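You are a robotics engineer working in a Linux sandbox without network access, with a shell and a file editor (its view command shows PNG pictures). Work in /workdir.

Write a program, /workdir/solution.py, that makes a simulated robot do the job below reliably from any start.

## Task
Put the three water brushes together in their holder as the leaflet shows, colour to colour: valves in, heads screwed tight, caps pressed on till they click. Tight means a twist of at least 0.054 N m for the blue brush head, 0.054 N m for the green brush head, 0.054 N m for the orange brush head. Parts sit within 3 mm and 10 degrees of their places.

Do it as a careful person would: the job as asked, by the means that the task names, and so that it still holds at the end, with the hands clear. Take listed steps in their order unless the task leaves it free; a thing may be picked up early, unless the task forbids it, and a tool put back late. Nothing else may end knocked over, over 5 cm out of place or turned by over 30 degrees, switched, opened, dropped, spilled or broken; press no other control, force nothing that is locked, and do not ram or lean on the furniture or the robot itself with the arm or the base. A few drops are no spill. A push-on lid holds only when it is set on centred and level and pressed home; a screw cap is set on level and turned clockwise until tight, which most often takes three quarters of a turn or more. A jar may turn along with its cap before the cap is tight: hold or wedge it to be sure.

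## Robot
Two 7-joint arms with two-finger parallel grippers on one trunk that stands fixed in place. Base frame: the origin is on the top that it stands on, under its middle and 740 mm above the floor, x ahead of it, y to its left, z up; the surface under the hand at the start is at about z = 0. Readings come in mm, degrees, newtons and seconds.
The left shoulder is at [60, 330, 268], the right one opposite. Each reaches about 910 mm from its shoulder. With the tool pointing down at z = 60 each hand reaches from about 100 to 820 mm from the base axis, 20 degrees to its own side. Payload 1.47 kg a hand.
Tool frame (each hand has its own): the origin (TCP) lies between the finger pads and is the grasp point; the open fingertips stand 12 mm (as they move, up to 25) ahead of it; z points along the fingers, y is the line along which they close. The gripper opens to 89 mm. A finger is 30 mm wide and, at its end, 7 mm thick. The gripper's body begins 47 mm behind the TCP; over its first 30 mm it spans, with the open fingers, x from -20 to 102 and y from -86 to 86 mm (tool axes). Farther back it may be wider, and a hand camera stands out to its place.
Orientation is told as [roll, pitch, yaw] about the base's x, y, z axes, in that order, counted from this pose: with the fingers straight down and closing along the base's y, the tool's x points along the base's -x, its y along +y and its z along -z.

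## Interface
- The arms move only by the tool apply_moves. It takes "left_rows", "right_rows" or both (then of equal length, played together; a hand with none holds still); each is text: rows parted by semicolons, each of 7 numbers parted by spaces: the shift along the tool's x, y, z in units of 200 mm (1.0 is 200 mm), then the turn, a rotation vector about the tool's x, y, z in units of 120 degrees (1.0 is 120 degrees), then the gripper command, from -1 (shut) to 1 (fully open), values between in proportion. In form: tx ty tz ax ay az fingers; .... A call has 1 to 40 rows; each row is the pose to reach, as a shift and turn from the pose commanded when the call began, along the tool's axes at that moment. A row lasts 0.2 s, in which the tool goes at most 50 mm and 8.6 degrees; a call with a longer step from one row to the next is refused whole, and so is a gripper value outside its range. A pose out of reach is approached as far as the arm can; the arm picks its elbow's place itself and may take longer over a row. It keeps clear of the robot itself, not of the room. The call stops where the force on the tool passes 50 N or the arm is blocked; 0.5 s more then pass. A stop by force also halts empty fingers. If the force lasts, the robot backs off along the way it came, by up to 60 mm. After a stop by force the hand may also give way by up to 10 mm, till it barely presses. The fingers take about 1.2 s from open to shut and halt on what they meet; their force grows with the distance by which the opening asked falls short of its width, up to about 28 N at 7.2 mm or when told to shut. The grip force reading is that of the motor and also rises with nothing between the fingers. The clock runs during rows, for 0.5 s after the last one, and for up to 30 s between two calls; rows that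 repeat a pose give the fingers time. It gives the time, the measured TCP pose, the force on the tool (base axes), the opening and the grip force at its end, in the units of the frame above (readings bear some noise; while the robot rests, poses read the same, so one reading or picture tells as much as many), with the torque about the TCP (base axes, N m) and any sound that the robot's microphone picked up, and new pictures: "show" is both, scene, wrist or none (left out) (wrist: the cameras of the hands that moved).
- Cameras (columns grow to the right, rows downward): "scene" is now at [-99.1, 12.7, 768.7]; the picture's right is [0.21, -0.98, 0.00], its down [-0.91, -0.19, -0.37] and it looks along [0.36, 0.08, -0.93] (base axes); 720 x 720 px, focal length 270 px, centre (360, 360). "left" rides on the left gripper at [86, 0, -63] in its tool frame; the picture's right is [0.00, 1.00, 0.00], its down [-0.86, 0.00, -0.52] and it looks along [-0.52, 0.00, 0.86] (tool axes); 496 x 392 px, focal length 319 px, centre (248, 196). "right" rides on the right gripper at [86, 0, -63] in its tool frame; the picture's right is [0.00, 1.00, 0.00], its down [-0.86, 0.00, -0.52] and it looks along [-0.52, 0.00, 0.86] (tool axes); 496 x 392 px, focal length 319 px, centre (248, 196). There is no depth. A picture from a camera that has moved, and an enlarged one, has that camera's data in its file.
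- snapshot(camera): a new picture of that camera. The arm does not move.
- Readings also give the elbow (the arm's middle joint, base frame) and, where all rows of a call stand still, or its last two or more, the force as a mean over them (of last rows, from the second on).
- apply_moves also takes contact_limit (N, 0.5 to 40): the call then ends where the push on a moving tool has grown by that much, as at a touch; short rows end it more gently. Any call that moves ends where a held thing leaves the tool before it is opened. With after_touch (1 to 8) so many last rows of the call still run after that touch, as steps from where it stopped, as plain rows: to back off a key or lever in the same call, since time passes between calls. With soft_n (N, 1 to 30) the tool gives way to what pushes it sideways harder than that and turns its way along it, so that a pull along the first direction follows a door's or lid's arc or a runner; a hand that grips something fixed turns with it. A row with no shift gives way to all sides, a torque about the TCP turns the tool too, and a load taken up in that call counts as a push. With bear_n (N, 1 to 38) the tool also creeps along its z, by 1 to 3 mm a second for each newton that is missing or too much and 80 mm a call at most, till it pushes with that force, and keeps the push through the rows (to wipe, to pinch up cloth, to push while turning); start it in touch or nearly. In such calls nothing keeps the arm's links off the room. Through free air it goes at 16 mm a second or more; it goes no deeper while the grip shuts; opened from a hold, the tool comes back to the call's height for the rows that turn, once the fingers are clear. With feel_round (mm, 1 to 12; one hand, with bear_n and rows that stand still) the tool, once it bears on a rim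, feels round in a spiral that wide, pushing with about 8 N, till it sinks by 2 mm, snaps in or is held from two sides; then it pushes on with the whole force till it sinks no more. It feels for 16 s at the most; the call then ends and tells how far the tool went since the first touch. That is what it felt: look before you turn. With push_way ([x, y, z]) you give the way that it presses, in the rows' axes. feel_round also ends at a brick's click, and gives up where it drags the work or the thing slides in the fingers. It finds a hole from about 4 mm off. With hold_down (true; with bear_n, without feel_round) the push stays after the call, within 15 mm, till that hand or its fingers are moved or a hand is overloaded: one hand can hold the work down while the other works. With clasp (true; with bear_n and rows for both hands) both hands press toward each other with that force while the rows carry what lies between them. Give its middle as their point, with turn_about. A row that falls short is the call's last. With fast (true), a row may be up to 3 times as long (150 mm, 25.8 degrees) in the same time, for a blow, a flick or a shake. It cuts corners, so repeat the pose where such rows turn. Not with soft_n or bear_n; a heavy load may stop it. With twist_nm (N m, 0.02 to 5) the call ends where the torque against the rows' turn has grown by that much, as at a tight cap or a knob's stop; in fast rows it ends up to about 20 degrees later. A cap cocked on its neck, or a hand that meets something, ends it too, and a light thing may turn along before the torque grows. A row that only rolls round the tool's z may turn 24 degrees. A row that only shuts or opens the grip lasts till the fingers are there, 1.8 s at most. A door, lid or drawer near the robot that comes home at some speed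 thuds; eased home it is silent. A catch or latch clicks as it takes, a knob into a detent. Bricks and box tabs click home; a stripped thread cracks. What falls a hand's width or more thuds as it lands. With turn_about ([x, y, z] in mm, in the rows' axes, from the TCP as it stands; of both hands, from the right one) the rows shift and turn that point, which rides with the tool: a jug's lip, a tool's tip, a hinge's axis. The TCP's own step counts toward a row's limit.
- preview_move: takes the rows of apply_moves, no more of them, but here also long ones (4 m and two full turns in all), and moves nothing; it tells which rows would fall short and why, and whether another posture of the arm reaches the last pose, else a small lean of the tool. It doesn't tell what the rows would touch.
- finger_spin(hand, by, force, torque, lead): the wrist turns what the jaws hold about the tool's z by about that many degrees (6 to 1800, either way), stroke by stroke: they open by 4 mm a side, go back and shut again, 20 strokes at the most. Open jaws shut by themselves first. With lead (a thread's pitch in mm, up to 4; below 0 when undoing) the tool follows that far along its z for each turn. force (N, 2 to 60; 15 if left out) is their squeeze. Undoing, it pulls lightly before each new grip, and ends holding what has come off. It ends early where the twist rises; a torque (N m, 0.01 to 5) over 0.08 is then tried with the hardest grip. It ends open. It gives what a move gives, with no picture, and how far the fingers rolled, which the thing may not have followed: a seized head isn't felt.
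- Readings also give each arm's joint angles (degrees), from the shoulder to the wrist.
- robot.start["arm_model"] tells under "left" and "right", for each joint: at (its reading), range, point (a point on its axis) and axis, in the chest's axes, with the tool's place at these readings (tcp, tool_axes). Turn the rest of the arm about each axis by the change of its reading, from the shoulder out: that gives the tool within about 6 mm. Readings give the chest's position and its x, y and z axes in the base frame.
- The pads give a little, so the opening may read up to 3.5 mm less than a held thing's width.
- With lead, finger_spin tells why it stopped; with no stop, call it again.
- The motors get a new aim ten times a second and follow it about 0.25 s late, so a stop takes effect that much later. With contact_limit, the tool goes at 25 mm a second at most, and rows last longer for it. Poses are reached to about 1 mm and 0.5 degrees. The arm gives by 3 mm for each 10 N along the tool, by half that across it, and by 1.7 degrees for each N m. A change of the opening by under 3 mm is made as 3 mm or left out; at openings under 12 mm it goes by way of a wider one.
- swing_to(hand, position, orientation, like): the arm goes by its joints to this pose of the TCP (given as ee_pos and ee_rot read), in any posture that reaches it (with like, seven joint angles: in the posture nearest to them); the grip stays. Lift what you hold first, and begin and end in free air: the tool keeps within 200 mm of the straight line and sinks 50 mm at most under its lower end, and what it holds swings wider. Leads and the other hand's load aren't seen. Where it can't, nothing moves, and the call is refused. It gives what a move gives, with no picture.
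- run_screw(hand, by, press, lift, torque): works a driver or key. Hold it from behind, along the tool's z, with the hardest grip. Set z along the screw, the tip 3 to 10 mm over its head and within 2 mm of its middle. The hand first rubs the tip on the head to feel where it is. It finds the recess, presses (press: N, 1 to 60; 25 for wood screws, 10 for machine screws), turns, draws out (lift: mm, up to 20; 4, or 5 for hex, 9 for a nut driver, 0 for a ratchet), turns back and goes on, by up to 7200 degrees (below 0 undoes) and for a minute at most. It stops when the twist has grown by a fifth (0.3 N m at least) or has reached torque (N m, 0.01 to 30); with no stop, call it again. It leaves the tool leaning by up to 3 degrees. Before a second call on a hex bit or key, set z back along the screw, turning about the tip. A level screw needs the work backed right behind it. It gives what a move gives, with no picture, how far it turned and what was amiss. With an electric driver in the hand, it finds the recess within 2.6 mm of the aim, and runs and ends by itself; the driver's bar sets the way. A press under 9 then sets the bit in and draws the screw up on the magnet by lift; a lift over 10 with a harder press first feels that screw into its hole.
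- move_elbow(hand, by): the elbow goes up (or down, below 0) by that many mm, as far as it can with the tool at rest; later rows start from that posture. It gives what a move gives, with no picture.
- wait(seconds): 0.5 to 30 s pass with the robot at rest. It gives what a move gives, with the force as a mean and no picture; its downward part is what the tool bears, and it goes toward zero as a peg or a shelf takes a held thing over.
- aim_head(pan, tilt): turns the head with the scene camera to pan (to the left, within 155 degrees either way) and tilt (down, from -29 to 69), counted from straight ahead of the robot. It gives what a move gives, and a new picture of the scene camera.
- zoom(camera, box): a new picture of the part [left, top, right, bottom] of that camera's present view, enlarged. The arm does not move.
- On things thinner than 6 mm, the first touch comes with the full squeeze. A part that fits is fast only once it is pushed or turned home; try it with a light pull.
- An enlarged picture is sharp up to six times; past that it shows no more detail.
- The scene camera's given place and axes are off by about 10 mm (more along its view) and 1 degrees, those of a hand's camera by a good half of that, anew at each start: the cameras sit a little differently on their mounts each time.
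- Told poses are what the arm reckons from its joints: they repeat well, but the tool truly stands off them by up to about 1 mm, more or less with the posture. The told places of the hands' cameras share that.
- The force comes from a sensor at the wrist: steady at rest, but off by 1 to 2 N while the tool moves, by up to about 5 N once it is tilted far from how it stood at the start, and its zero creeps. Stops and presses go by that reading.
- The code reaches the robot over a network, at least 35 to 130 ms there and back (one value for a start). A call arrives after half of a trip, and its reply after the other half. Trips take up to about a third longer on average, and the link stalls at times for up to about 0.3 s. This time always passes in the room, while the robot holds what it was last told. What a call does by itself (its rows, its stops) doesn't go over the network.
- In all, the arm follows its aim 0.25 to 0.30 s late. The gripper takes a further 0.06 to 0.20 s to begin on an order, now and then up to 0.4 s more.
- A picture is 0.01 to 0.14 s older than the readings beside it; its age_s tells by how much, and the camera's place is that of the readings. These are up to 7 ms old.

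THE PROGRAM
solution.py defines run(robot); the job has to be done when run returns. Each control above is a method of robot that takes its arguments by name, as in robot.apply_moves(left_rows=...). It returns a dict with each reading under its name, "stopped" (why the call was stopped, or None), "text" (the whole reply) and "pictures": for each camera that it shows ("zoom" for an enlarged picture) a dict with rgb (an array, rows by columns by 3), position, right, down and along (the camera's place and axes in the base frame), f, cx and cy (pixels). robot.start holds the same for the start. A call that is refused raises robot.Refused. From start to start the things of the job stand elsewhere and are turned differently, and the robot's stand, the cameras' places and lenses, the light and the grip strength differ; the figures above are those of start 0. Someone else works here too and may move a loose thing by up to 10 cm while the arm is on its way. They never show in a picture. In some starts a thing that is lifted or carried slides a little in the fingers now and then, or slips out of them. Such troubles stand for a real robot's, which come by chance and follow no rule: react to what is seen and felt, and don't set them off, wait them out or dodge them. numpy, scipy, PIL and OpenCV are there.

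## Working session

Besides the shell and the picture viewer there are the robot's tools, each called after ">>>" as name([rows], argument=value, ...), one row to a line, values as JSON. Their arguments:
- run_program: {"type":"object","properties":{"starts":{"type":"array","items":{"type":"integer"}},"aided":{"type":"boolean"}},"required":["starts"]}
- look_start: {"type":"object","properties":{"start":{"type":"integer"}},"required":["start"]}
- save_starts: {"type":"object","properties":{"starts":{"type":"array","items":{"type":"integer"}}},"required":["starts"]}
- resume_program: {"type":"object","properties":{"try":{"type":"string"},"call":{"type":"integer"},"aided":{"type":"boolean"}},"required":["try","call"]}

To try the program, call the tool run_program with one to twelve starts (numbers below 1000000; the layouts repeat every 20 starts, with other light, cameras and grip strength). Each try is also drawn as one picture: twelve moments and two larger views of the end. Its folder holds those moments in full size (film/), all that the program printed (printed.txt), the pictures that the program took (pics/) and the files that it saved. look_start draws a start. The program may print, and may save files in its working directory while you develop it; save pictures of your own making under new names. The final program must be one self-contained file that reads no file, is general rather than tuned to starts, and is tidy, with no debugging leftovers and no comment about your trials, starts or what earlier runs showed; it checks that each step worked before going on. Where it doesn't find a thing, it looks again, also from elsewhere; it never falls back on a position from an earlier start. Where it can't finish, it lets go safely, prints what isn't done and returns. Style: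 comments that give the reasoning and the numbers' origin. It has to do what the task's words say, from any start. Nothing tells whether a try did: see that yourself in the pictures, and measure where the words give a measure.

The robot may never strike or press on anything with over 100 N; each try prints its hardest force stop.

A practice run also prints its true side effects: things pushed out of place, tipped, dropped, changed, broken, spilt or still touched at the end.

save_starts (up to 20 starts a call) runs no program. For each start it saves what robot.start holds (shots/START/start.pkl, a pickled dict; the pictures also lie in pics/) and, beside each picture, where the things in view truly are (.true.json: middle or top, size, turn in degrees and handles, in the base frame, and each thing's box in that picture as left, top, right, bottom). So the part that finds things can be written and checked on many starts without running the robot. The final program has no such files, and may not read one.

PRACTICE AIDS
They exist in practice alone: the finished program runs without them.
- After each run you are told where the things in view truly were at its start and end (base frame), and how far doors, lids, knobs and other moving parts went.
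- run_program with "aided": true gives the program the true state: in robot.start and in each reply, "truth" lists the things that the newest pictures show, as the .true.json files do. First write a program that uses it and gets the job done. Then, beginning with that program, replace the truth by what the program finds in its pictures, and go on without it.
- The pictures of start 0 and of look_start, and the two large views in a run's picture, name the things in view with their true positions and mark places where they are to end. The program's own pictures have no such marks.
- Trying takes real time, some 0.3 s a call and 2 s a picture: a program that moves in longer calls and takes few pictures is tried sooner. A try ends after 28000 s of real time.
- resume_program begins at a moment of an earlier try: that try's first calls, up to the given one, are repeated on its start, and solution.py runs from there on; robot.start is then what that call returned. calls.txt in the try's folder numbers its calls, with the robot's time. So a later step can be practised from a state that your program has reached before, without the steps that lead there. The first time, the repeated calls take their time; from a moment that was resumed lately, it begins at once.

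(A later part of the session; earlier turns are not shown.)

```bash
cd /workdir && cat src/k_job.py
```

```text
# ---------------------------------------------------------------------------------------------------
# The job
# ---------------------------------------------------------------------------------------------------

KINDS = ("barrel", "valve", "head", "cap")  # the leaflet's steps
FINE = (4, 2.5, 1.5, 1, 0.7)  # reaches of a fit in close pictures
THERE = 0.35  # support that confirms a part where it is expected; an outline on nothing gets up to 0.25
THREAD_RISE = 4.4  # a head stands this much higher before its three turns
STROKE = 120  # in a longer roll of the hand the robot swings its elbow far out
TIGHT = 0.12  # N m: twice what is asked, since the wrist reads to 0.01 only; a head bears 0.3
# For each kind: how far above its seat a part is surely in, the step in which the mouth is searched for,
# and the push in N. A barrel needs a firm one to slide down the chamfer of its socket, which cannot give way.
ENTRY = {"barrel": (20, 1.0, 12), "valve": (5, 0.9, 4.5), "head": (THREAD_RISE + 4, 0.7, 4.5), "cap": (8, 1.2, 4.5)}
# The middle and two rings of a hexagonal grid, each taken crosswise.
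SEARCH = np.array([radius * heading(first + angle)[:2] for radius, first in ((1, 0), (1.73, 30), (2, 0))
                   for angle in (0, 180, 60, 240, 120, 300)])


class Job:
    def __init__(self, robot):
        self.world, readings = World(), dict(robot.start)
        self.hands = [Hand(robot, name, readings, self.world) for name in ("left", "right")]
        self.hands[0].other, self.hands[1].other = self.hands[::-1]
        self.world.pedestals = [hand.arm.shoulder for hand in self.hands]
        for hand in self.hands:  # the walls are no nearer than where the arms are
            self.world.walls = np.maximum(self.world.walls, (hand.body()[:, :2] + hand.body()[:, 3:]).max(0) + 15)
        self.world.parts = [Part(kind, colour) for kind in KINDS for colour in COLOURS]
        self.scout = Scout(self.world, self.hands)
        self.finished = []

    # Taking and putting down

    def look_before_touching(self, hand, part, posture, opening):
        """Bring a hand near a part and give the part's pose as that hand sees it, which is what its fingers need."""
        hand.clear_the_way()
        for wide in (FULL_OPENING, 60, opening):  # fingers less far apart hide more of the part
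            view = hand.withdrawn(posture, wide, -hand.arm.tool_at(posture)[:3, 2])
            if hand.room(view[None], wide)[0] > 8:
                break
        hand.go_to(view, wide)
        pictures = hand.look_both_ways(carry(part.pose, part.shape.bounds(9)))
        starts = [part.pose]
        if -1 in part.shape.stands:  # the ends of a cap or a valve may have been mistaken; here they are seen best
            starts.append(part.pose @ shift(z=part.shape.length) @ turn(x=180))
        hidden = functools.partial(self.world.hidden, without=self.world.brush(part.colour))  # it may be stuck on it
        fits = [fit_part(part, start, pictures, hidden, (2, 0.8, 3), FINE, slack=0.1) for start in starts]
        place, support = likeliest(part, fits)
        note(f"look {part}", support=[f[1] for f in fits], moved=(inverse(part.pose) @ place)[:3, 3], turned=rotation_vector(inverse(part.pose) @ place))
        if support < THERE:
            part.pose, part.seated = None, False
            raise Setback(f"the {part} is not where it was")
        ends = [(0, 0, 0), (0, 0, part.shape.length)]
        if np.linalg.norm(carry(place, ends) - carry(part.pose, ends), axis=1).max() > 6:
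            part.pose = bedded(part.shape, place, self.world)
            raise Setback(f"the {part} lies otherwise than was planned for")
        hand.grip(opening)
        hand.glide(posture)
        return place

    def pick(self, part, grasp):
        hand, shape = grasp.hand, part.shape
        place = self.look_before_touching(hand, part, grasp.posture, grasp.opening)
        tool = place @ grasp.tool
        hand.way_out = shift(*STAND_OFF * grasp.way) @ tool
        hand.line(shift(*(shape.radius + 20) * grasp.way) @ tool, step=15, rest=1)
        if not hand.line(shift(*6 * grasp.way) @ tool, step=3, contact_limit=5):
            hand.line(tool, step=1.5, rest=1, contact_limit=5)
        if np.linalg.norm(hand.tool[:3, 3] - tool[:3, 3]) > 2.5:
            hand.back_out()
            self.scout.inspect(part, doubt=6)
            raise Setback(f"the fingers met something on their way to the {part}")
        hand.grip(0)
        if not -3.5 < hand.opening - 2 * shape.radius < 2.5:
            hand.grip(grasp.opening)
            hand.back_out()
            self.scout.inspect(part, doubt=6)
            raise Setback(f"the fingers did not shut on the {part} as they should")
        # The pads have brought the part's axis into the plane between them.
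        origin, axis = (inverse(hand.tool) @ place)[:3, [3, 2]].T * (1, 0, 1)
        hand.held, hand.in_hand, part.pose = part, frame(origin, axis, (1e-3, 0, -1)), None
        hand.back_out()

    def look_in_hand(self, hand, pictures):
        """Find how the held part sits now: it may have slid or turned in the plane between the pads.

        The hand's own camera lies in that plane, so it takes a second picture, from the side, to tell.
        """
        part, shape = hand.held, hand.held.shape
        tool = pictures[0].told @ inverse(CAMERA_MOUNT)
        start, pivot = tool @ hand.in_hand, np.clip(inverse(hand.in_hand)[2, 3] - 15, *shape.grip)
        outline = outline_of(shape.pieces)
        spread = (2, 0.5, 2, 1, 2, 0.5) if len(pictures) > 1 else (0.02, 0.5, 1, 1, 0.05, 0.5)
        place, support = fit(outline, start, pictures, spread, FINE[1:], self.world.hidden, pivot, 0.02)
        if support < 0.6 and len(pictures) > 1:
            # It may have slid a long way, but glare lowers the support too, so another pose has to fit far better.
            starts = [varied(start, (across, 0, along, 0, lean, 0), pivot)
                      for across, along in ((0, 0), (-5, 0), (5, 0), (0, -6), (0, 6)) for lean in (0, -15, 15)]
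            fits = [fit(outline, one, pictures, (3, 0.5, 3, 1, 8, 0.5), (6,) + FINE, self.world.hidden, pivot, 0.02)
                    for one in starts]
            place, support = max([(place, support)] + fits, key=lambda found: found[1] + 0.1 * (found[0] is place))
        change = inverse(start) @ place
        note(f"in hand {part}", n=len(pictures), support=support, moved=change[:3, 3], turned=rotation_vector(change))
        if support < THERE:
            raise Setback(f"the {part} is not seen well in the fingers")
        hand.in_hand = inverse(tool) @ place

    def release(self, hand, place):
        part, hand.held = hand.held, None
        part.pose = place
        hand.grip(2 * part.shape.radius + 10)

    def put_aside(self, hand):
        """Put the held part down on free table."""
        part = hand.held
        place, tool, posture = plan_putting_aside(hand, part, self.hands)
        note(f"aside {part}", at=place[:3, 3], axis=place[:3, 2])
        hand.go_to(posture)
        hand.way_out = shift(z=STAND_OFF) @ tool
        hand.line(shift(z=14) @ tool, step=15)
        hand.line(shift(z=-3) @ tool, step=1.2, contact_limit=4)
        self.release(hand, place)
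        hand.back_out()
        self.scout.inspect(part, doubt=8)

    def nudge(self, plan):
        """Roll or push a part away from what it lies against."""
        hand, part = plan.hand, plan.part
        note(f"nudge {part}", stroke=plan.stroke, rolls=plan.rolls)
        place = self.look_before_touching(hand, part, plan.posture, 0)
        tool = shift(*carry(place, [part.shape.length / 2 * UP])[0] - part.middle) @ plan.tool
        hand.way_out = shift(z=STAND_OFF) @ tool
        hand.line(shift(z=10 if plan.rolls else 26) @ tool, step=15)
        hand.line(shift(z=-5 * plan.rolls) @ tool, step=1.2, contact_limit=4)
        if abs(hand.tool[2, 3] - tool[2, 3]) < 3.5:
            if plan.rolls:
                hand.line(shift(z=-1.5) @ hand.aim)  # the arm gives 3 mm for 10 N, so this bears with 5 N
            hand.line(shift(*plan.stroke) @ hand.aim, step=2, contact_limit=8)
            part.pose, hand.way_out = plan.after, shift(z=STAND_OFF) @ hand.tool
        hand.back_out()
        self.scout.inspect(part, doubt=10)

    def free_up(self, part):
        """Move a part that cannot be gripped in a way fit for setting it in, or what hems it in, by one step.

        Gives whether the part itself now lies on free table.
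        """
        for one in [part] + neighbours(part, self.world):
            grasp = plan_grasp(one, self.hands)
            if grasp is not None:
                self.pick(one, grasp)
                self.put_aside(grasp.hand)
                return one is part
        plan = plan_nudge(part, self.hands)
        if plan is None:  # perhaps it is not the part at all, or the map is wrong: it is looked for anew
            part.decoys.append(part.middle)
            part.pose = None
            raise Setback(f"the fingers cannot get at the {part}")
        self.nudge(plan)
        return False

    def awkward_parts(self):
        """Go through the job in thought, to find the parts that will be out of reach when their turn comes."""
        awkward = []
        with contextlib.ExitStack() as thought:
            for part in self.world.parts:
                if part.pose is not None and plan_grasp(part, self.hands, self.world.seat(part)) is None:
                    awkward.append(part)
                thought.enter_context(imagined(part, self.world.seat(part)))
        return awkward

    # Setting in

    def look_at_stack(self, part, base, pictures, play):
        """The pose of the socket's floor under a part's brush, which may be play mm off; None if it is hidden.

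        The brush's seated parts are fitted as one body; before there are any, the holder's patches.
        """
        beneath = self.world.brush(part.colour)
        pieces = [(name, corners + one.shape.seat * UP) for one in beneath for name, corners in one.shape.pieces]
        patches = inverse(self.world.seat(Part("barrel", part.colour))) @ self.world.holder
        pieces = pieces or [(name, carry(patches, corners)) for name, corners in PATCHES]
        lean = play / 2 if beneath else 0.1  # the socket lets a barrel lean and turn a little
        place, support = fit(outline_of(pieces), base, pictures, (play, play, play, lean, lean, 6 * lean),
                             (6,) * (play > 2) + FINE, functools.partial(self.world.hidden, without=beneath),
                             part.shape.mouth[2], 0.08)
        note(f"stack {part}", by=pictures[0].hand.name, support=support, moved=(carry(place, [part.shape.mouth]) - carry(base, [part.shape.mouth]))[0], turned=rotation_vector(inverse(base) @ place))
        return place if support > THERE else None

    def line_up(self, hand, base, target, watched):
        """Measure the held part and its seat in the same pictures, so that the cameras' errors cancel."""
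        part = hand.held
        around = np.vstack([carry(base, target), carry(hand.tool @ hand.in_hand, part.shape.bounds(9, 0, 40))])
        pictures = [hand.picture(around)]
        seen = self.look_at_stack(part, base, pictures, 0.3)
        base = base if seen is None else seen
        if watched:
            side = hand.other.picture(around)
            seen = self.look_at_stack(part, base, [side], 3)
            if seen is not None:
                # The two arms' ideas of a place differ by about 2 mm; the seat tells by how much.
                side.told = shift(*(base - seen)[:3] @ (*part.shape.mouth, 1)) @ side.told
                pictures.append(side)
        self.look_in_hand(hand, pictures)
        return base

    @staticmethod
    def feel_for_mouth(hand, tool_at, width):
        """Lower the held part gently at spots round its aim, till it goes in; gives whether it has.

        Rubbing would drag the brush along, so it is lifted between the spots, but only just: a head that
        has got over the valve is kept on it, which then guides it to the neck.
        """
        (sure, step, push), height = ENTRY[hand.held.kind], hand.held.shape.sinks + 1
        for offset in np.vstack([(0, 0), width * step * SEARCH]):
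            hand.reach(tool_at(height + 2, offset), step=4)
            hand.line(tool_at(-0.5, offset), step=1.3, contact_limit=push)
            height = hand.tool[2, 3] - tool_at(0)[2, 3]
            note(f"peck {hand.held}", offset=offset, height=height, heard=hand.heard)
            if height < sure:
                return True
        return False

    def set_in(self, hand):
        """Bring the held part over its seat, line it up by sight, lower it till it is in, and let go."""
        part, world, shape = hand.held, self.world, hand.held.shape
        spin, posture, _ = plan_setting(hand, part, inverse(hand.in_hand), world.seat(part), leeway=3)
        if posture is None:
            raise Setback(f"the {part} cannot be set in as it is held")
        hand.go_to(posture)
        base = world.seat(part) @ shift(z=-shape.seat)
        target = box_corners((28, 30, 0) if part.kind == "barrel" else (14, 14, 16)) + shape.mouth
        target[:, 2] -= 12 * (part.kind != "barrel")
        seen = self.look_at_stack(part, base, hand.look_both_ways(carry(base, target)), 2)
        base = base if seen is None else seen  # the holder is bolted down, so its place stays good to 2 mm

        def tool_at(height, offset=(0, 0)):
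            seat = pose(world.holder[:3, :3], carry(base, [shape.mouth])[0] - shape.sinks * UP)
            return seat @ spin @ shift(*offset, height) @ inverse(hand.in_hand)

        hand.way_out = hand.aim
        hand.line(tool_at(shape.sinks + 20), step=10, contact_limit=5)
        sights = [carry(hand.tool @ hand.in_hand, shape.skin(0, 9 if part.kind == "valve" else 40)),
                  carry(base, (target - target.mean(0)) * 0.6 + target.mean(0))]
        watched = self.scout.post_observer(hand, sights, world.brush(part.colour))
        base, hand.heard = self.line_up(hand, base, target, watched), ""
        for width in (1, 1.5, 0.7):  # each search tries other spots
            hand.way_out = tool_at(shape.sinks + 35)
            hand.reach(tool_at(shape.sinks + 8), step=10)
            base = self.line_up(hand, base, target, watched)
            if self.feel_for_mouth(hand, tool_at, width):
                break
        else:
            raise Setback(f"the {part} does not go in")
        with contextlib.suppress(Setback):
            hand.other.park()  # before this hand backs out towards it
        hand.way_out, part.seated = hand.tool @ shift(z=-STAND_OFF), True
        self.release(hand, world.seat(part) @ shift(z=THREAD_RISE * (part.kind == "head")))
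        part.clicked = "snap" in hand.heard
        hand.back_out()

    def find_on_brush(self, part, seat, pictures):
        """The pose of a part that should be on its seat. If it is not, it counts as loose again."""
        shape = part.shape
        beneath = self.world.brush(part.colour) if part.kind != "valve" else [part]  # the neck hides a valve's stem
        hidden = functools.partial(self.world.hidden, without=beneath)
        fits = [fit_part(part, seat @ shift(z=z), pictures, hidden, (1, 3, 1.5), FINE, slack=0.1)
                for z in np.arange(0, shape.sinks + 3, 5)]
        # A long part's sides fit at any height, so a higher place has to fit clearly better.
        place, support = max(fits, key=lambda found: found[1] - 0.1 * (abs(found[0][2, 3] - part.pose[2, 3]) > 3))
        height = place[2, 3] - seat[2, 3]
        note(f"seated {part}", height=height, support=support, off=(inverse(seat) @ place)[:2, 3], tilt=tilt_of(place))
        if support < THERE or height > ENTRY[part.kind][0] + 2:
            part.pose, part.seated = place if support > SEEN else None, False
            raise Setback(f"the {part} has not stayed in its place")
        return place

    def height_over_seat(self, part):
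        """Measure from the side how high a part sits, against the holder's patches in the same picture."""
        world, seat = self.world, self.world.seat(part)
        top = carry(seat, part.shape.skin(part.shape.sinks if part.kind in ("barrel", "valve") else 0, np.inf))
        patches = carry(world.holder, np.vstack([corners for _, corners in PATCHES]))
        around = np.vstack([carry(seat, part.shape.bounds(15, part.shape.length - 18)), patches])
        ways = [(distance * direction(azimuth, rise), rise / 20)
                for azimuth in range(0, 360, 20) for rise in (20, 35) for distance in (280, 360)]
        picture = self.scout.close_picture(around, ways, [top, patches], world.brush(part.colour))
        holder, _ = fit(outline_of(PATCHES), world.holder, [picture], (2, 2, 2, 0.2, 0.2, 0.5), FINE, world.hidden)
        seat = holder @ inverse(world.holder) @ seat
        return self.find_on_brush(part, seat, [picture])[2, 3] - seat[2, 3]

    # Making fast

    def from_above(self, part, tip_height, opening, roll=0):
        """Bring a hand over a seated part, fingers down: the hand, and its pose with the tips at that height on it.

        From that pose the hand is free to roll by so many degrees.
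        """
        options, load = [], gripper_balls(opening)
        for hand, yaw in itertools.product(self.hands, range(0, 360, 30)):
            tool = frame(carry(part.pose, [(tip_height + fingertip(opening)) * UP])[0], -UP, heading(yaw))
            tools = np.array([shift(z=STAND_OFF) @ tool] + [tool @ turn(z=angle) for angle in range(0, roll + 1, 20)])
            room = self.world.clearance(carry_balls(tools, load[load[:, 3] > 6]), part).min()
            posture, cost = hand.postures(tools, load)
            if posture is not None and room > 0:
                options.append((cost + crowding(room, 25) + 0.1 * np.abs(posture - hand.q).sum(), hand, posture, tool))
        if not options:
            raise Setback("no hand can get above the holder")
        _, hand, posture, tool = min(options, key=lambda option: option[0])
        hand.go_to(posture, opening)
        pictures = hand.look_both_ways(carry(part.pose, part.shape.bounds(9)))
        place = self.find_on_brush(part, self.world.seat(part), pictures)
        tool = shift(*(place - part.pose)[:3] @ (0, 0, tip_height, 1)) @ tool
        hand.way_out = shift(z=STAND_OFF) @ tool
        return hand, tool

    def screw_tight(self, head):
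        """Turn the head stroke by stroke, till the wrist has felt it tight in two strokes running.

        Clockwise is a positive roll. The thread sinks half a mm in a stroke; the hand presses on by as much again.
        """
        loose, stops = 2 * head.shape.radius + 14, 0
        hand, tool = self.from_above(head, 4, loose, STROKE)
        if hand.line(tool, step=6, rest=1, contact_limit=6):
            raise Setback(f"the fingers met something on their way to the {head}")
        for _ in range(16):  # its three turns take nine strokes
            hand.line(tool, rest=1)
            hand.grip(0)
            try:
                if abs(hand.opening - 2 * head.shape.radius) > 3.5:
                    raise Setback(f"the {head} is not between the fingers")
                tight = hand.line(tool @ shift(z=1) @ turn(z=STROKE), degrees=3 if stops else 8, twist_nm=TIGHT)
                note("stroke", tight=tight, turned=rotation_vector(inverse(tool) @ hand.tool)[2], tz=hand.read("torque")[2], fz=hand.read("contact_force")[2])
            finally:
                hand.grip(loose)
            stops = stops + 1 if tight else 0
            if stops == 2:
                head.pose = self.world.seat(head)
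                hand.back_out()
                return
        raise Setback(f"the {head} does not get tight")

    def press(self, part, force):
        """Push on a part with the shut fingertips, a step at a time, till it clicks or bears this force."""
        hand, tool = self.from_above(part, part.shape.length, 0)
        hand.line(shift(z=7) @ tool, step=15, rest=2)
        idle, hand.heard = hand.read("contact_force")[2], ""
        if not hand.line(shift(z=-5) @ tool, step=1, contact_limit=4):
            raise Setback(f"the {part} is not felt in its place")
        for _ in range(25):  # a step adds 2 to 6 N
            if "snap" in hand.heard or hand.read("contact_force")[2] - idle > force:
                break
            drift = (hand.tool - tool)[:2, 3]  # the arm gives way sideways too
            hand.line(shift(*-0.7 * drift, -1.8) @ hand.aim, rest=2)
        note("press", push=hand.read("contact_force")[2] - idle, heard=hand.heard, steps=_)
        part.clicked |= "snap" in hand.heard
        hand.back_out()

    # The whole

    def recover(self):
        """After a setback: get the fingers out, and put down what they still hold."""
        for hand in self.hands:
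            hand.back_out()
            if hand.held is not None:
                self.put_aside(hand)

    def persist(self, part, step, tries):
        """Repeat a step, which tells when it has reached its end; gives whether it has."""
        setbacks = 0
        for hand in self.hands:
            hand.dead_ends = hand.dead_ends[:0]  # things stand otherwise by now
        for _ in range(tries + 8):  # a part that is hemmed in takes several steps to free
            try:
                self.recover()
                if step(part):
                    return True
            except (Setback, ValueError) as setback:  # a picture that shows nothing leaves nothing to compute with
                print(f"Setback: {setback}")
                part.failures += 1
                setbacks += 1
                if setbacks == tries:
                    break
        return False

    def make_room(self, part):
        if part.pose is None:
            self.scout.survey([part])
        return self.free_up(part)

    def mount(self, part):
        if not part.seated:
            if part.pose is None:
                self.scout.survey([part])
            grasp = plan_grasp(part, self.hands, self.world.seat(part))
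            if grasp is None:
                self.free_up(part)
                return False
            self.pick(part, grasp)
            self.set_in(grasp.hand)
        if part.kind == "head":
            self.screw_tight(part)
        if part.kind == "cap" and not part.clicked:
            self.press(part, 39)  # push fits take up to 35 N, and the robot stops by itself at 50 N
        height = self.height_over_seat(part)
        if height > 2.5:
            if part.kind != "head":
                self.press(part, 12)
            raise Setback(f"the {part} stood {height:.0f} mm too high")
        if part.kind == "cap" and not part.clicked:
            raise Setback(f"the {part} has not clicked")
        return True

    def assemble(self):
        parts = self.world.parts
        self.persist(parts[0], lambda _: self.scout.survey(parts) or True, 2)
        if self.world.holder is None:
            return
        # While no brush stands in the holder there is more room to move such parts.
        for part in self.awkward_parts():
            self.persist(part, self.make_room, 3)
        for level, kind in enumerate(KINDS):
            # A part that fails gets a second turn after the others of its kind.
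            for part in 2 * [one for one in parts if one.kind == kind]:
                is_next = sum(one.colour == part.colour for one in self.finished) == level
                if is_next and self.persist(part, self.mount, 5):
                    self.finished.append(part)
                    print(f"Done: {part}")

    def leave(self):
        """Let go of what is still held, and take both hands clear."""
        for _ in range(2):
            with contextlib.suppress(Setback):
                self.recover()
        for hand in self.hands:
            with contextlib.suppress(Setback):
                if hand.held is not None:  # no free place could be reached, so it is set down where it is
                    hand.way_out = hand.aim
                    hand.line(shift(z=-hand.tool[2, 3]) @ hand.aim, step=10, contact_limit=4)
                    self.release(hand, None)
        for hand in 2 * self.hands:
            with contextlib.suppress(Setback):
                hand.clear_the_way()


def run(robot):
    job = Job(robot)
    try:
        job.assemble()
    finally:
        job.leave()
    missing = [str(part) for part in job.world.parts if part not in job.finished]
    print("Not done: " + ", ".join(missing) if missing else "All three brushes are put together.")
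```

```bash
cd /workdir && cat dev/t38.py; cat dev/st.py; cat dev/s.sh dev/c.sh; cat build.sh; cat dev/harness.py; cat dev/t15.py
```

```text
exec(open('/workdir/dev/st.py').read())
s=[s for s in states('025_start37')][-1]; print(s['call'],s['what']); world,H=restore(s); print(world.walls)
pictures_of('025_start37',H,0,0)
f=open('/workdir/runs/025_start37/calls.pkl','rb')
for n in range(592):
    c=pickle.load(f)
    if n==0: print([t for t in c[2]['truth'] if 'leaflet' in t['name']])
    if isinstance(c[2],dict): H['left'].readings.update({k:v for k,v in c[2].items() if k!='pictures'})
    if n in(588,590,591):
        h=H['left']; t,up,lo=h.arm.balls(h.q[None]); b=np.vstack([lo[0],carry_balls(t[0],thinned(h.load()))]); d=world.fixed_distance(b[:,:3])-b[:,3]
        k=np.argsort(d)[:4]; print(n,[(int(i),b[i].round().tolist(),round(d[i])) for i in k])
print(c[2]['text'][:600])
im=plan_picture(world,(500,200),r=250,size=500); cv2.imwrite('/workdir/pics/m.png',im)
exec(open('/workdir/dev/data.py').read())
def states(run,d=None):
    out=[]; path=f'/tmp/replay/{run}/states.pkl' if os.path.exists(f'/tmp/replay/{run}/states.pkl') else f'/workdir/runs/{run}/states.pkl'
    with open(path,'rb') as f:
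        while True:
            try: out.append(pickle.load(f))
            except Exception: break
    start=pickle.load(open(f'/workdir/runs/{run}/calls.pkl','rb'))[2]
    for p in start['pictures'].values(): p['rgb']=cv2.imdecode(p['rgb'],1)
    for s in out: s['start']=start
    return out
def restore(s):
    rd,world,H=rig(s['start']); rd.update(s['readings']); world.__dict__.update(s['world'])
    for k,c,P,seated,fails in s['parts']:
        p=Part(k,c); p.pose,p.seated,p.failures=P,seated,fails; world.parts.append(p)
    for n,held,ih in s['hands']:
        H[n].held=None if held is None else world.parts[held]; H[n].in_hand=ih; H[n].aim=H[n].tool
    return world,H
def plan_picture(world,centre,r=150,size=450):
    g=np.linspace(r,-r,size); X,Y=np.meshgrid(centre[0]+g,centre[1]+g,indexing='ij'); P=np.dstack([X,Y,np.full_like(X,8)])
    return np.dstack([(world.fixed_distance(P)<0)*120+60,(world.part_distance(P)<0)*190+60,np.full_like(X,60)]).astype(np.uint8)
def pictures_of(run,H,a,b,what='snapshot'):
    """the pictures of calls a..b as the program had them"""
    cal={}
    with open(f'/workdir/runs/{run}/cases.pkl','rb') as f:
        while True:
            try: c=pickle.load(f)
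            except Exception: break
            for g in c['fits']:
                for d in g['pics']: cal[d['hand']]=d
    for h,d in cal.items(): H[h].camera_error,H[h].table_tint=d['err'],d['tint']
    out=[]; keep=dict(H['left'].readings)
    with open(f'/workdir/runs/{run}/calls.pkl','rb') as f:
        for n in range(b+1):
            c=pickle.load(f)
            if isinstance(c[2],dict): H['left'].readings.update({k:v for k,v in c[2].items() if k!='pictures'})
            if n>=a and c[0]==what and isinstance(c[2],dict):
                p=dict(list(c[2]['pictures'].values())[0]); p['rgb']=cv2.imdecode(p['rgb'],1); out.append(Picture(p,H[c[1]['camera']])); out[-1].call=n
    H['left'].readings.update(keep)
    return out
#!/bin/bash
# s.sh RUNGLOB : compact summary of setbacks and such
for d in /workdir/runs/$1; do echo "== $(basename $d)"; python3 - $d <<'PY'
import sys,re
out=[];n=0
for l in open(sys.argv[1]+'/log.txt'):
    m=re.match(r'  #(\d+)',l)
    if m:
        n=m.group(1)
        if 'REFUSED' in l or 'hardest press' in l or 'leant' in l or 'thud' in l or 'crack' in l: 
            k=re.search(r"REFUSED.{0,30}|hardest press[^']*|thud|crack|\w+ leant",l).group(0)[:70]; out.append((n,k))
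        continue
    l=l.strip().replace(' of the','').replace(' brush','').replace('Setback: ','!')
    if l.startswith('Done'): out.append((n,'+'+''.join(w[0] for w in l.split()[1:])))
    elif l.startswith('* NOWAY'): out.append((n,'NOWAY '+l.split()[2][0]+re.search(r"\] (\[-?\d.*?\]) ",l).group(1).replace('.0','')+l.split("'")[-6]))
    elif re.match(r'\* (nudge|aside)',l): out.append((n,' '.join(l.split()[1:4]).split(' at=')[0]))
    elif not l.startswith('*'): out.append((n,l[:90]))
seen={};res=[]
for n,k in out:
    seen[k]=seen.get(k,0)+1
    if seen[k]<=2 or k[0]=='+': res.append(k if k[0]=='+' else f'[{n} {k}]')
print(' '.join(res)); r={k[:40]:v for k,v in seen.items() if v>2 and k[0]!='+'}
if r: print('   repeated:',r)
PY
done
#!/bin/bash
# c.sh RUN A B [WIDTH]: calls A..B, compact, with notes
awk -v a=$2 -v b=$3 '/^  #/{n=substr($1,2)+0} n>=a && n<=b' /workdir/runs/$1/log.txt | sed -E "s/'hardest press[^']*'(, )?//; s/'stops so far[^']*'//; s/\{'like[^}]*\}//; s/, /,/g; s/ t[0-9]+ / /; s/^  //; s/\[\]//; s/ of the//; s/the commanded pose.*//; s/stopped in //; s/ +/ /g" | cut -c1-${4:-190}
#!/bin/bash
# build.sh final | dev [RUN CALL]
cd /workdir
if [ "$1" = final ]; then cat src/*.py > solution.py; else
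 R=None; F=None
 if [ "$1" = fresh ]; then F="('/workdir/runs/$2',$3)"; elif [ -n "$2" ]; then R="('/workdir/runs/$2/calls.pkl',$3)"; fi
 (cat src/*.py $EXTRA; echo "REPLAY=$R"; echo "FRESH=$F"; cat dev/harness.py) > solution.py; fi
python -m py_compile solution.py

# ======== dev harness (not part of the final program) ========
import pickle as _pk, sys as _sys, time as _time, os as _os, traceback as _tb
_job = run
_fit0,_fits,_Picture0,_cases,_world=fit,[],Picture,[],[]
class Picture(_Picture0):
    def __init__(s,data,hand):
        _Picture0.__init__(s,data,hand); s.call=data.get('call'); s.tool=hand.tool; _world[:]=[hand.world]
def fit(outline,start,pictures,spread,reaches,hidden=None,pivot=0.0,slack=0.7):
    r=_fit0(outline,start,pictures,spread,reaches,hidden,pivot,slack)
    _fits.append(dict(model={n:c.cell_contents for n,c in zip(outline.__code__.co_freevars,outline.__closure__)},start=start,spread=spread,reaches=reaches,pivot=pivot,slack=slack,place=r[0],support=r[1],
        pics=[dict(call=p.call,hand=p.hand.name,err=p.hand.camera_error,tint=p.hand.table_tint,screens=p.screens,told=p.told,tool=p.tool) for p in pictures if len(pictures)<5]))
    return r
def note(what,**kw):
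    f=lambda v: np.round(v,2).tolist() if not isinstance(v,(str,bool,type(None))) else v
    print('*',what,' '.join(f'{k}={f(v)}' for k,v in kw.items()))
    if not _cases: _cases.append(open('cases.pkl','wb'))
    w=_world[0] if _world else None
    _pk.dump(dict(what=what,kw=kw,call=REC.n,fits=_fits[-12:],boxes=w and w.boxes,holder=w and w.holder,parts=w and [(p.kind,p.colour,p.pose,p.seated) for p in w.parts]),_cases[0]); _cases[0].flush(); _fits.clear()
def _short(v):
    if isinstance(v,str): return v if len(v)<60 else '%d rows, last %s'%(v.count(';')+1,v.split(';')[-1])
    if isinstance(v,(list,tuple)): return [round(x,1) for x in v]
    return v
class _Rec:
    def __init__(s,robot,replay=None):
        s._r=robot; s.Refused=robot.Refused; s.n=0; s.replay=replay or []; s.truth={}; s.f=open('calls.pkl','wb')
        s.start=s.replay[0][2] if s.replay else robot.start
        s._keep('start',{},s.start)
    def _keep(s,name,kw,rep):
        r=rep
        if isinstance(rep,dict):
            for t in rep.get('truth') or []: s.truth[t['name']]=t
            r=dict(rep); r['pictures']={k:{a:(cv2.imencode('.png',b)[1] if a=='rgb' else b) for a,b in p.items()} for k,p in (rep.get('pictures') or {}).items()}
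        _pk.dump((name,kw,r),s.f); s.f.flush()
    def __getattr__(s,name):
        def f(**kw):
            s.n+=1
            try:
                if s.n<len(s.replay):
                    nm,k0,rep=s.replay[s.n]
                    if nm!=name: print('REPLAY MISMATCH',s.n,nm,name); raise SystemExit
                    if isinstance(rep,str): raise s.Refused(rep)
                else: rep=getattr(s._r,name)(**kw)
            except s.Refused as e:
                s._keep(name,kw,str(e)); print('  #%d %s REFUSED %s'%(s.n,name,e)); raise
            for p in (rep.get('pictures') or {}).values(): p['call']=s.n
            s._keep(name,kw,rep)
            h=kw.get('hand') or kw.get('camera') or ('left' if 'left_rows' in kw else 'right')
            if name in('snapshot','zoom'): print('  #%d %s %s'%(s.n,name,h))
            else:
                extra=[l for l in rep['text'].split('\n') if not l.startswith(('stopped','t:','left_','right_','chest','left joints','right joints','head pan','truth'))]
                print('  #%d t%.0f %s %s'%(s.n,rep['t'],name[:6],h[0]),rep[h+'_ee_pos'],rep[h+'_ee_rot'],'F',rep[h+'_contact_force'],'Tz',rep[h+'_torque'][2],'w',rep[h+'_grip_width'],'q',[round(x) for x in rep[h+'_joint angles']],
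                      {k:_short(v) for k,v in kw.items() if k not in('hand','position','orientation','left_rows','right_rows','push_way')} or '',(rep['stopped'] or '')[:140],extra or '')
            return rep
        return f
def load_calls(path,upto=None):
    out=[]
    with open(path,'rb') as f:
        while upto is None or len(out)<=upto:
            try: c=_pk.load(f)
            except Exception: break
            if isinstance(c[2],dict):
                for p in c[2]['pictures'].values(): p['rgb']=cv2.imdecode(p['rgb'],1)
            out.append(c)
    return out
def run(robot):
    out=_sys.stdout; _sys.stdout=open('log.txt','w',buffering=1); t0=_time.process_time()
    global REC
    REC=_Rec(robot,load_calls(*REPLAY) if REPLAY else None)
    if FRESH: _fresh(robot)
    try: _job(REC)
    except Exception: _tb.print_exc(file=_sys.stdout)
    import resource; print('cpu',round(_time.process_time()-t0),'MB',resource.getrusage(0).ru_maxrss//1024); _sys.stdout.flush()
    out.write(''.join([l for l in open('log.txt') if not l.startswith(('  ','*','Done'))][-4:])[-400:]); _sys.stdout=out
def _state(hands,what,**kw):
    w=hands[0].world
    _pk.dump(dict(what=what,call=REC.n,kw=kw,world={k:v for k,v in w.__dict__.items() if k not in('parts','bare')},parts=[(p.kind,p.colour,p.pose,p.seated,p.failures) for p in w.parts],
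        readings={k:v for k,v in hands[0].readings.items() if k not in('pictures','truth','text')},hands=[(h.name,h.held and w.parts.index(h.held),h.in_hand) for h in hands]),open('states.pkl','ab'))
_route0,_drag0,_aside0,_grasp0=Hand.route,plan_nudge,plan_putting_aside,plan_grasp
def _route(s,goal):
    try: return _route0(s,goal)
    except Setback:
        ends=np.array([s.q,goal]); print('* NOWAY',s.name,np.degrees(ends).round().tolist(),s.room(ends).round().tolist(),[f.name for f in _tb.extract_stack()[-6:-2]]); _state([s,s.other],'route',goal=goal); raise
Hand.route=_route
def plan_nudge(part,hands):
    _state(hands,'drag',part=hands[0].world.parts.index(part)); return _drag0(part,hands)
def plan_putting_aside(hand,part,hands):
    _state(hands,'aside',hand=hand.name,part=hand.world.parts.index(part)); return _aside0(hand,part,hands)

def _fresh(robot):
    """a new program in the middle of an earlier try: what was seated then is told to it"""
    global add_holder
    d,call=FRESH; first=load_calls(d+'/calls.pkl',0)[0][2]
    REC.start=dict(first); REC.start.update({k:v for k,v in robot.start.items() if k!='pictures'})
    REC.f=open('calls.pkl','wb'); REC._keep('start',{},REC.start)
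    seated,done,n=[],[],0
    with open(d+'/cases.pkl','rb') as f:
        while True:
            try: c=_pk.load(f)
            except Exception: break
            if c['call']<=call and c['parts']: seated=[p[3] for p in c['parts']]
    for l in open(d+'/log.txt'):
        if l.startswith('  #'): n=int(l.split()[0][1:])
        if l.startswith('Done') and n<=call: done.append(l[6:].strip())
    add0,mount0=add_holder,Job.mount
    def add_holder(world,place):
        add0(world,place)
        for p,s in zip(world.parts,seated):
            if s: p.seated,p.pose=True,world.seat(p)@shift(z=THREAD_RISE*(p.kind=='head' and str(p) not in done))
    Job.mount=lambda s,p: True if str(p) in done else mount0(s,p)
    Job.awkward_parts=lambda s: []
exec(open('/workdir/dev/data.py').read())
import sys,time
def setup(n):
    world,H,W,Z,T=loadw(n); P,keep,log=pickle.load(open(f'/tmp/q{n}.pkl','rb'))
    for kind,c,P0 in P:
        part=Part(kind,c); part.pose=bedded(part.shape,P0,world); world.parts.append(part)
    world.parts.sort(key=lambda p:('barrel','valve','head','cap').index(p.kind))
    return world,list(H.values())
def seat_of(world,part): return world.holder@shift(0,(COLOURS.index(part.colour)-1)*58,part.shape.seat-32)
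def one(n):
    world,hands=setup(n); t0=time.time(); out=[]; bad=[]; old=[p.pose for p in world.parts]
    for part in world.parts:
        g=plan_grasp(part,hands,seat_of(world,part))
        if g is None or g.cost>8: bad.append(part)
        out.append('--' if g is None else f"{g.hand.name[0]}{np.degrees(np.arccos(-g.tool[2,2])):.0f}{'+' if g.tool[2,0]<=0 else '-'}{g.cost:.1f}")
        part.pose=seat_of(world,part)
    for p,o in zip(world.parts,old): p.pose=o
    r=f'{n} '+' '.join(out)+f' {time.time()-t0:.0f}s'
    for part in bad:
        g=plan_grasp(part,hands); r+=f"\n      {part} at {part.middle.round()} tilt {tilt_of(part.pose):.0f} any grasp: {None if g is None else round(g.cost,1)}"
    return r
if __name__=='__main__':
    from multiprocessing import Pool
    cv2.setNumThreads(1)
    for r in Pool(2).imap(one,eval(sys.argv[1])): print(r,flush=True)
```

```bash
cd /workdir && cat src/f_picture.py; ls runs; nproc; free -g
```

```text
# ---------------------------------------------------------------------------------------------------
# Pictures, and fitting a known shape to them
# ---------------------------------------------------------------------------------------------------

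# Colours as (log red/green, log blue/green) less the same of the table, which cancels the light's and the
# camera's cast. The holder's and the peg board's wood has the tint of the pale orange parts.
TINTS = {"table": [(0.01, -0.01), (-0.05, 0.06)], "white": [(-0.16, 0.19)],
         "pale orange": [(0.14, -0.15)], "deep orange": [(0.52, -0.5), (0.42, -0.27)],
         "pale green": [(-0.48, -0.06)], "deep green": [(-0.84, -0.35), (-0.7, -0.22)],
         "pale blue": [(-0.38, 0.47)], "deep blue": [(-0.58, 0.77), (-0.46, 0.67)]}


def tint(rgb):
    logs = np.log(rgb + 6)  # the 6 keeps the grain of dark pixels from looking like colour
    return logs[..., ::2] - logs[..., 1:2]


def ramp(value, low, high):
    return np.clip((value - low) / (high - low), 0, 1)


def disc(radius):
    return cv2.getStructuringElement(cv2.MORPH_ELLIPSE, (2 * int(radius) + 1,) * 2)


class Picture:
    def __init__(self, data, hand):
        self.hand, self.rgb = hand, np.asarray(data["rgb"], np.float32)
        self.told = hand.camera_place(frame(data["position"], data["along"], data["right"]))
        self.focal, self.centre = data["f"], np.array([data["cx"], data["cy"]]) - 0.5
        self.size = np.array(self.rgb.shape[1::-1])
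        self.root = np.sqrt(self.rgb)  # the grain is about even on this scale
        (boxes, balls), (more_boxes, more_balls) = hand.screens(own=True), hand.other.screens()
        self.opening, self.screens = hand.opening, (boxes + more_boxes, np.vstack([balls, more_balls]))

    @property
    def camera(self):
        return self.told @ self.hand.camera_error

    def project(self, points):
        camera = self.camera
        seen = (points - camera[:3, 3]) @ camera[:3, :3]
        return seen[..., :2] / np.maximum(seen[..., 2:], 1) * self.focal + self.centre

    def sample(self, image, pixels):
        pixels = pixels.astype(np.float32)
        return cv2.remap(image, pixels[..., 0], pixels[..., 1], cv2.INTER_LINEAR, borderMode=cv2.BORDER_REPLICATE)

    def inside(self, pixels):
        return ((pixels > 2) & (pixels < self.size - 3)).all(-1)

    def likeness(self):
        """For each colour, how much each pixel looks like it, from 0 to 1."""
        smooth = cv2.GaussianBlur(self.rgb, (0, 0), 0.7 if self.focal < 500 else 1.2)
        tints = tint(smooth) - self.hand.table_tint
        odds = {name: np.exp(-np.min([np.linalg.norm(tints - t, axis=-1) for t in samples], 0) / 0.035)
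                for name, samples in TINTS.items()}
        total = sum(odds.values())
        maps = {name: value / total for name, value in odds.items()}
        light = smooth.max(-1) / np.percentile(smooth.max(-1), 78)
        # A shadow on wood is as dark as a valve, but keeps the wood's tint.
        coolness = tints[..., 1] - tints[..., 0]
        maps["black"] = ramp(light, 0.75, 0.45) * ramp(coolness, 0.05, 0.2) * (maps["white"] + maps["table"]) ** 0.3
        maps["white"] = maps["white"] * ramp(light, 0.45, 0.75)
        maps["table"] = maps["table"] * ramp(light, 0.2, 0.35)
        maps["finger"] = ramp(smooth.mean(-1), 105, 60)
        # From afar a standing valve is a white dot about 5 pixels wide in a dark ring about 10 wide.
        level = np.log(self.rgb[..., 2] + 6)
        undotted = cv2.morphologyEx(level, cv2.MORPH_OPEN, disc(4))
        ringed = np.minimum(level - undotted, 1.5 * cv2.morphologyEx(undotted, cv2.MORPH_BLACKHAT, disc(11)))
        maps["dot"] = cv2.dilate(ramp(ringed, 0.15, 0.6), disc(2))
        return {name: value.astype(np.float32) for name, value in maps.items()}

    def edges(self, pixels, normals, reach, colours):
        """Search along an outline's outward normals for where its colours end: the offsets, and how sure.

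        The colour says which edge is meant; the sharpest change of the raw picture nearby says where it lies.
        """
        pitch = max(0.25, reach / 32)
        steps = np.arange(-reach - 4, reach + 4, pitch)
        lines = pixels[:, None] + normals[:, None] * steps[:, None]
        side = normals[:, None, ::-1] * (1, -1)

        def along(image):
            return np.mean([self.sample(image, lines + k * side) for k in (-1, 0, 1)], 0)

        def smoothed(profiles, width, order):
            return ndimage.gaussian_filter1d(profiles, width / pitch, axis=1, order=order, mode="nearest") / pitch ** order

        like = sum(along(self.likeness[name]) * (colours == name)[:, None] for name in set(colours))
        width = max(1.5, reach / 5)
        ending = np.maximum(-2.5 * width * smoothed(like, width, 1), 0)  # a full step gives about 1
        ending += 0.1 * smoothed(like, width, 0)  # an edge against a like colour counts a little
        # Shadows and shading have soft edges; taking off the slope at a coarser scale leaves the sharp ones.
        raw, fine = along(self.root), max(0.7, pitch)
        change = 3 * fine * np.linalg.norm(smoothed(raw, fine, 1) - 0.8 * smoothed(raw, fine + 2.5, 1), axis=-1)
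        score = (ending + 0.08) ** 0.6 * ramp(change, 0.05, 1.5) ** 0.6 * (np.abs(steps) <= reach)
        # The outline moves as a whole, so the edges near its best common slide are preferred.
        slides = np.reshape(np.meshgrid(*[np.linspace(-reach, reach, 21)] * 2), (2, -1))
        spread = ndimage.maximum_filter1d(score, 1 + 2 * int(max(1, reach / 8) / pitch), axis=1)
        index = np.clip(np.round((normals @ slides - steps[0]) / pitch).astype(int), 0, len(steps) - 1)
        merit = np.take_along_axis(spread, index, 1).sum(0) * (1 - 0.05 * (slides ** 2).sum(0) / reach ** 2)
        score /= 1 + ((steps - (normals @ slides[:, merit.argmax()])[:, None]) / max(1.5, reach / 3)) ** 2
        near = np.abs(steps - steps[score.argmax(1), None]) <= max(1, pitch)
        rows, best = np.arange(len(pixels)), np.clip((change * near).argmax(1), 1, len(steps) - 2)
        a, b, c = (change[rows, best + k] for k in (-1, 0, 1))
        offsets = steps[best] + pitch * np.clip((a - c) / (2 * (a - 2 * b + c) - 1e-9), -1, 1)
        return offsets, ramp(ending[rows, best], -0.15, 0.25) * ramp(b, 0.08, 0.4)


def silhouette(pieces, place, picture):
    """Points along the outline of a body of convex pieces, with the outward normals in the picture."""
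    hulls, result = [], []
    for _, corners in pieces:
        pixels = picture.project(carry(place, corners)).astype(np.float32)
        order = cv2.convexHull(pixels, returnPoints=False)[:, 0]
        hulls.append((corners[np.r_[order, order[0]]], pixels[np.r_[order, order[0]]]))
    for index, (corners, pixels) in enumerate(hulls):
        sides = np.diff(pixels, axis=0) + 1e-6
        run = np.r_[0, np.cumsum(np.linalg.norm(sides, axis=1))]
        count = int(np.clip(run[-1] / 4, 12, 110))
        at = (np.arange(count) + 0.5) * run[-1] / count
        points = np.column_stack([np.interp(at, run, c) for c in corners.T])
        normals = unit(sides[np.searchsorted(run, at) - 1, ::-1] * (1, -1))
        beyond = picture.project(carry(place, points)) + 1.5 * normals
        free = np.ones(count, bool)
        for other, (_, hull) in enumerate(hulls):
            if other != index:
                outward = np.diff(hull, axis=0)[:, ::-1] * (1, -1)
                free &= (((beyond[:, None] - hull[:-1]) * outward).sum(-1) > 0).any(1)
        result.append((pieces[index][0], points[free], normals[free]))
    return result


class Sighting:
    """The edges that one picture shows near a model's outline, within a reach in mm."""

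    def __init__(self, outline, place, picture, reach, hidden=None):
        self.picture = picture
        self.scale = picture.focal / max(np.linalg.norm(place[:3, 3] - picture.camera[:3, 3]), 100)
        self.noise = max(0.6, reach * self.scale / 4)
        pieces = outline(place, picture)
        colours = np.concatenate([[colour] * len(points) for colour, points, _ in pieces])
        points, normals = (np.vstack([piece[k] for piece in pieces]) for k in (1, 2))
        pixels = picture.project(carry(place, points))
        keep = picture.inside(pixels)
        if hidden is not None:
            keep &= ~hidden(carry(place, points), picture)
        self.points, self.pixels, self.normals, self.sure = points[keep], pixels[keep], normals[keep], np.zeros(0)
        if keep.any():
            offsets, self.sure = picture.edges(self.pixels, self.normals, max(2.0, reach * self.scale), colours[keep])
            self.pixels += offsets[:, None] * self.normals

    def misses(self, place):
        return ((self.picture.project(carry(place, self.points)) - self.pixels) * self.normals).sum(1) / self.noise


def varied(place, change, pivot=0.0):
    """A pose shifted along its own axes and turned about a point on its z axis."""
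    return place @ shift(*change[:3]) @ shift(z=pivot) @ turn(*change[3:]) @ shift(z=-pivot)


def least_misses(misses, sure, change, spread):
    """One robust Gauss-Newton step that also keeps the change within its spread; with the misses left."""
    now = misses(change)
    slopes = np.column_stack([(misses(change + 0.01 * e) - now) / 0.01 for e in np.eye(len(change))])
    step, stiffness = np.zeros(len(change)), np.asarray(spread, float) ** -2
    for _ in range(8):
        # Neighbouring edge points err together, so six of them count as one measurement.
        weights = sure / (1 + (now + slopes @ step) ** 2) / 6
        step = -np.linalg.solve(slopes.T @ (weights[:, None] * slopes) + np.diag(stiffness),
                                slopes.T @ (weights * now) + stiffness * change)
    return change + step, now + slopes @ step


def fit(outline, start, pictures, spread, reaches, hidden=None, pivot=0.0, slack=0.7):
    """Move a model from its start pose till its outline lies on the edges in the pictures.

    outline(pose, picture) lists (colour, points, normals); spread says how far (mm along, degrees about the
    model's axes) the start may be off; each reach (mm) is one round of searching for the edges. Each
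    picture may slide by about slack mm, as the arm truly stands off its told pose by up to 1 mm.
    Gives the pose, and the share of the outline that lies on an edge.
    """
    def places(c):
        place = varied(start, c[:6], pivot)
        return [shift(*p.told[:3, :2] @ slide) @ place for p, slide in zip(pictures, c[6:].reshape(-1, 2))]

    change, support = np.zeros(6 + 2 * len(pictures)), 0.0
    for reach in reaches:
        seen = [Sighting(outline, place, picture, reach, hidden) for place, picture in zip(places(change), pictures)]
        sure = np.concatenate([[]] + [s.sure for s in seen])
        if len(sure) < 8:
            return start, 0.0
        change, left = least_misses(lambda c: np.concatenate([s.misses(p) for s, p in zip(seen, places(c))]),
                                    sure, change, np.r_[spread, np.full(2 * len(pictures), slack)])
        support = np.mean(sure / (1 + (left / 1.5) ** 4))
    return varied(start, change[:6], pivot), support


def calibrate(hand, pictures, landmarks=(), hidden=None):
    """Find how the camera sits on its mount.

    The open fingers, whose place in the tool frame is known, fix it for things near the hand. Landmarks
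    (outline, pose) that must stand still between the pictures fix its aim for things farther off.
    """
    y, tip = pictures[0].opening / 2, fingertip(pictures[0].opening)
    # The edges that stand against the background: the pad's end, its two long sides, the end's near side.
    edges = [((10, y, tip - 0.56), (-10, y, tip - 0.56), 12), ((-14.8, y, tip - 6), (-14.8, y, tip - 22), 12),
             ((16.1, y + 6.46, tip - 17), (16.1, y + 6.46, tip - 5), 12),
             ((15.1, y + 6, tip - 1.19), (15.1, y + 3, tip - 1.19), 3)]
    lines = [(np.linspace(a, b, n) * (1, side, 1), side) for a, b, n in edges for side in (-1, 1)]

    def fingers(place, picture):
        ways = [side * unit(np.diff(picture.project(p[:2]), axis=0)[0]) for p, side in lines]
        normals = [np.tile((-way[1], way[0]), (len(p), 1)) for way, (p, _) in zip(ways, lines)]
        return [("finger", np.vstack([p for p, _ in lines]), np.vstack(normals))]

    # The fingers stand still in all pictures, while the background averages out.
    still = copy.copy(pictures[0])
    still.rgb, still.told = np.mean([p.rgb for p in pictures], 0), CAMERA_MOUNT
    still.root = np.sqrt(still.rgb)
    still.__dict__.pop("likeness", None)
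    if not landmarks:  # a camera that sits far off would fit one finger only, so all its places are tried coarsely
        _, points, normals = fingers(None, still)[0]
        offsets = (np.indices((17, 17, 33)).reshape(3, -1).T - (8, 8, 16)) * 2.0
        pixels = still.project(points - offsets[:, None] @ still.camera[:3, :3].T)
        inner, outer = (still.sample(still.likeness["finger"], pixels + k * normals) for k in (-4, 4))
        hand.camera_error = hand.camera_error @ shift(*offsets[(inner - outer).sum(1).argmax()])
    models = [(fingers, np.eye(4), [still], None)] + [(*mark, pictures, hidden) for mark in landmarks]
    change = np.zeros(6 * len(models))
    change[:6] = np.r_[hand.camera_error[:3, 3], rotation_vector(hand.camera_error)]

    def places(c):
        hand.camera_error = varied(np.eye(4), c[:6])
        return [np.eye(4)] + [varied(place, c[6 * k + 6:6 * k + 12]) for k, (_, place) in enumerate(landmarks)]

    def misses(c):
        return np.concatenate([s.misses(place) for place, some in zip(places(c), seen) for s in some])

    # The mount is specified to about 5 mm and half a degree; landmarks stand level on the table.
    spread = (5, 5, 8, 0.5, 0.5, 0.5) + (5, 5, 1, 0.1, 0.1, 2) * len(landmarks)
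    for reach in (4, 3, 2, 1.5, 1, 0.6) if landmarks else (5, 3, 1.5, 0.8, 0.6):
        seen = [[Sighting(outline, place, p, reach if outline is not fingers or not landmarks else 0.6, hide)
                 for p in shown] for place, (outline, _, shown, hide) in zip(places(change), models)]
        sure = np.concatenate([s.sure * (4 if s.picture is still else 1) for some in seen for s in some])
        change, _ = least_misses(misses, sure, change, spread)
    return places(change)[1:]

002_start1
003_start17
004_start17
005_start17
006_start17
007_start17
008_start17
009_start17
010_start17
011_start17
012_start0
013_start0
013_start1
013_start2
013_start3
013_start4
013_start5
013_start6
013_start7
013_start8
013_start9
014_start10
014_start11
014_start12
014_start13
014_start14
014_start15
014_start16
014_start17
014_start18
014_start19
015_start3
016_start0
016_start3
016_start4
016_start5
017_start0
017_start3
017_start4
017_start5
018_start0
018_start10
018_start12
018_start15
018_start5
018_start6
020_start12
021_start10
022_start10
022_start3
023_start10
023_start4
024_start20
024_start21
024_start22
024_start27
024_start28
024_start29
025_start31
025_start33
025_start34
025_start35
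025_start36
025_start37
025_start38
025_start39
2
               total        used        free      shared  buff/cache   available
Mem:               3           0           3           0           0           3
Swap:              0           0           0
```

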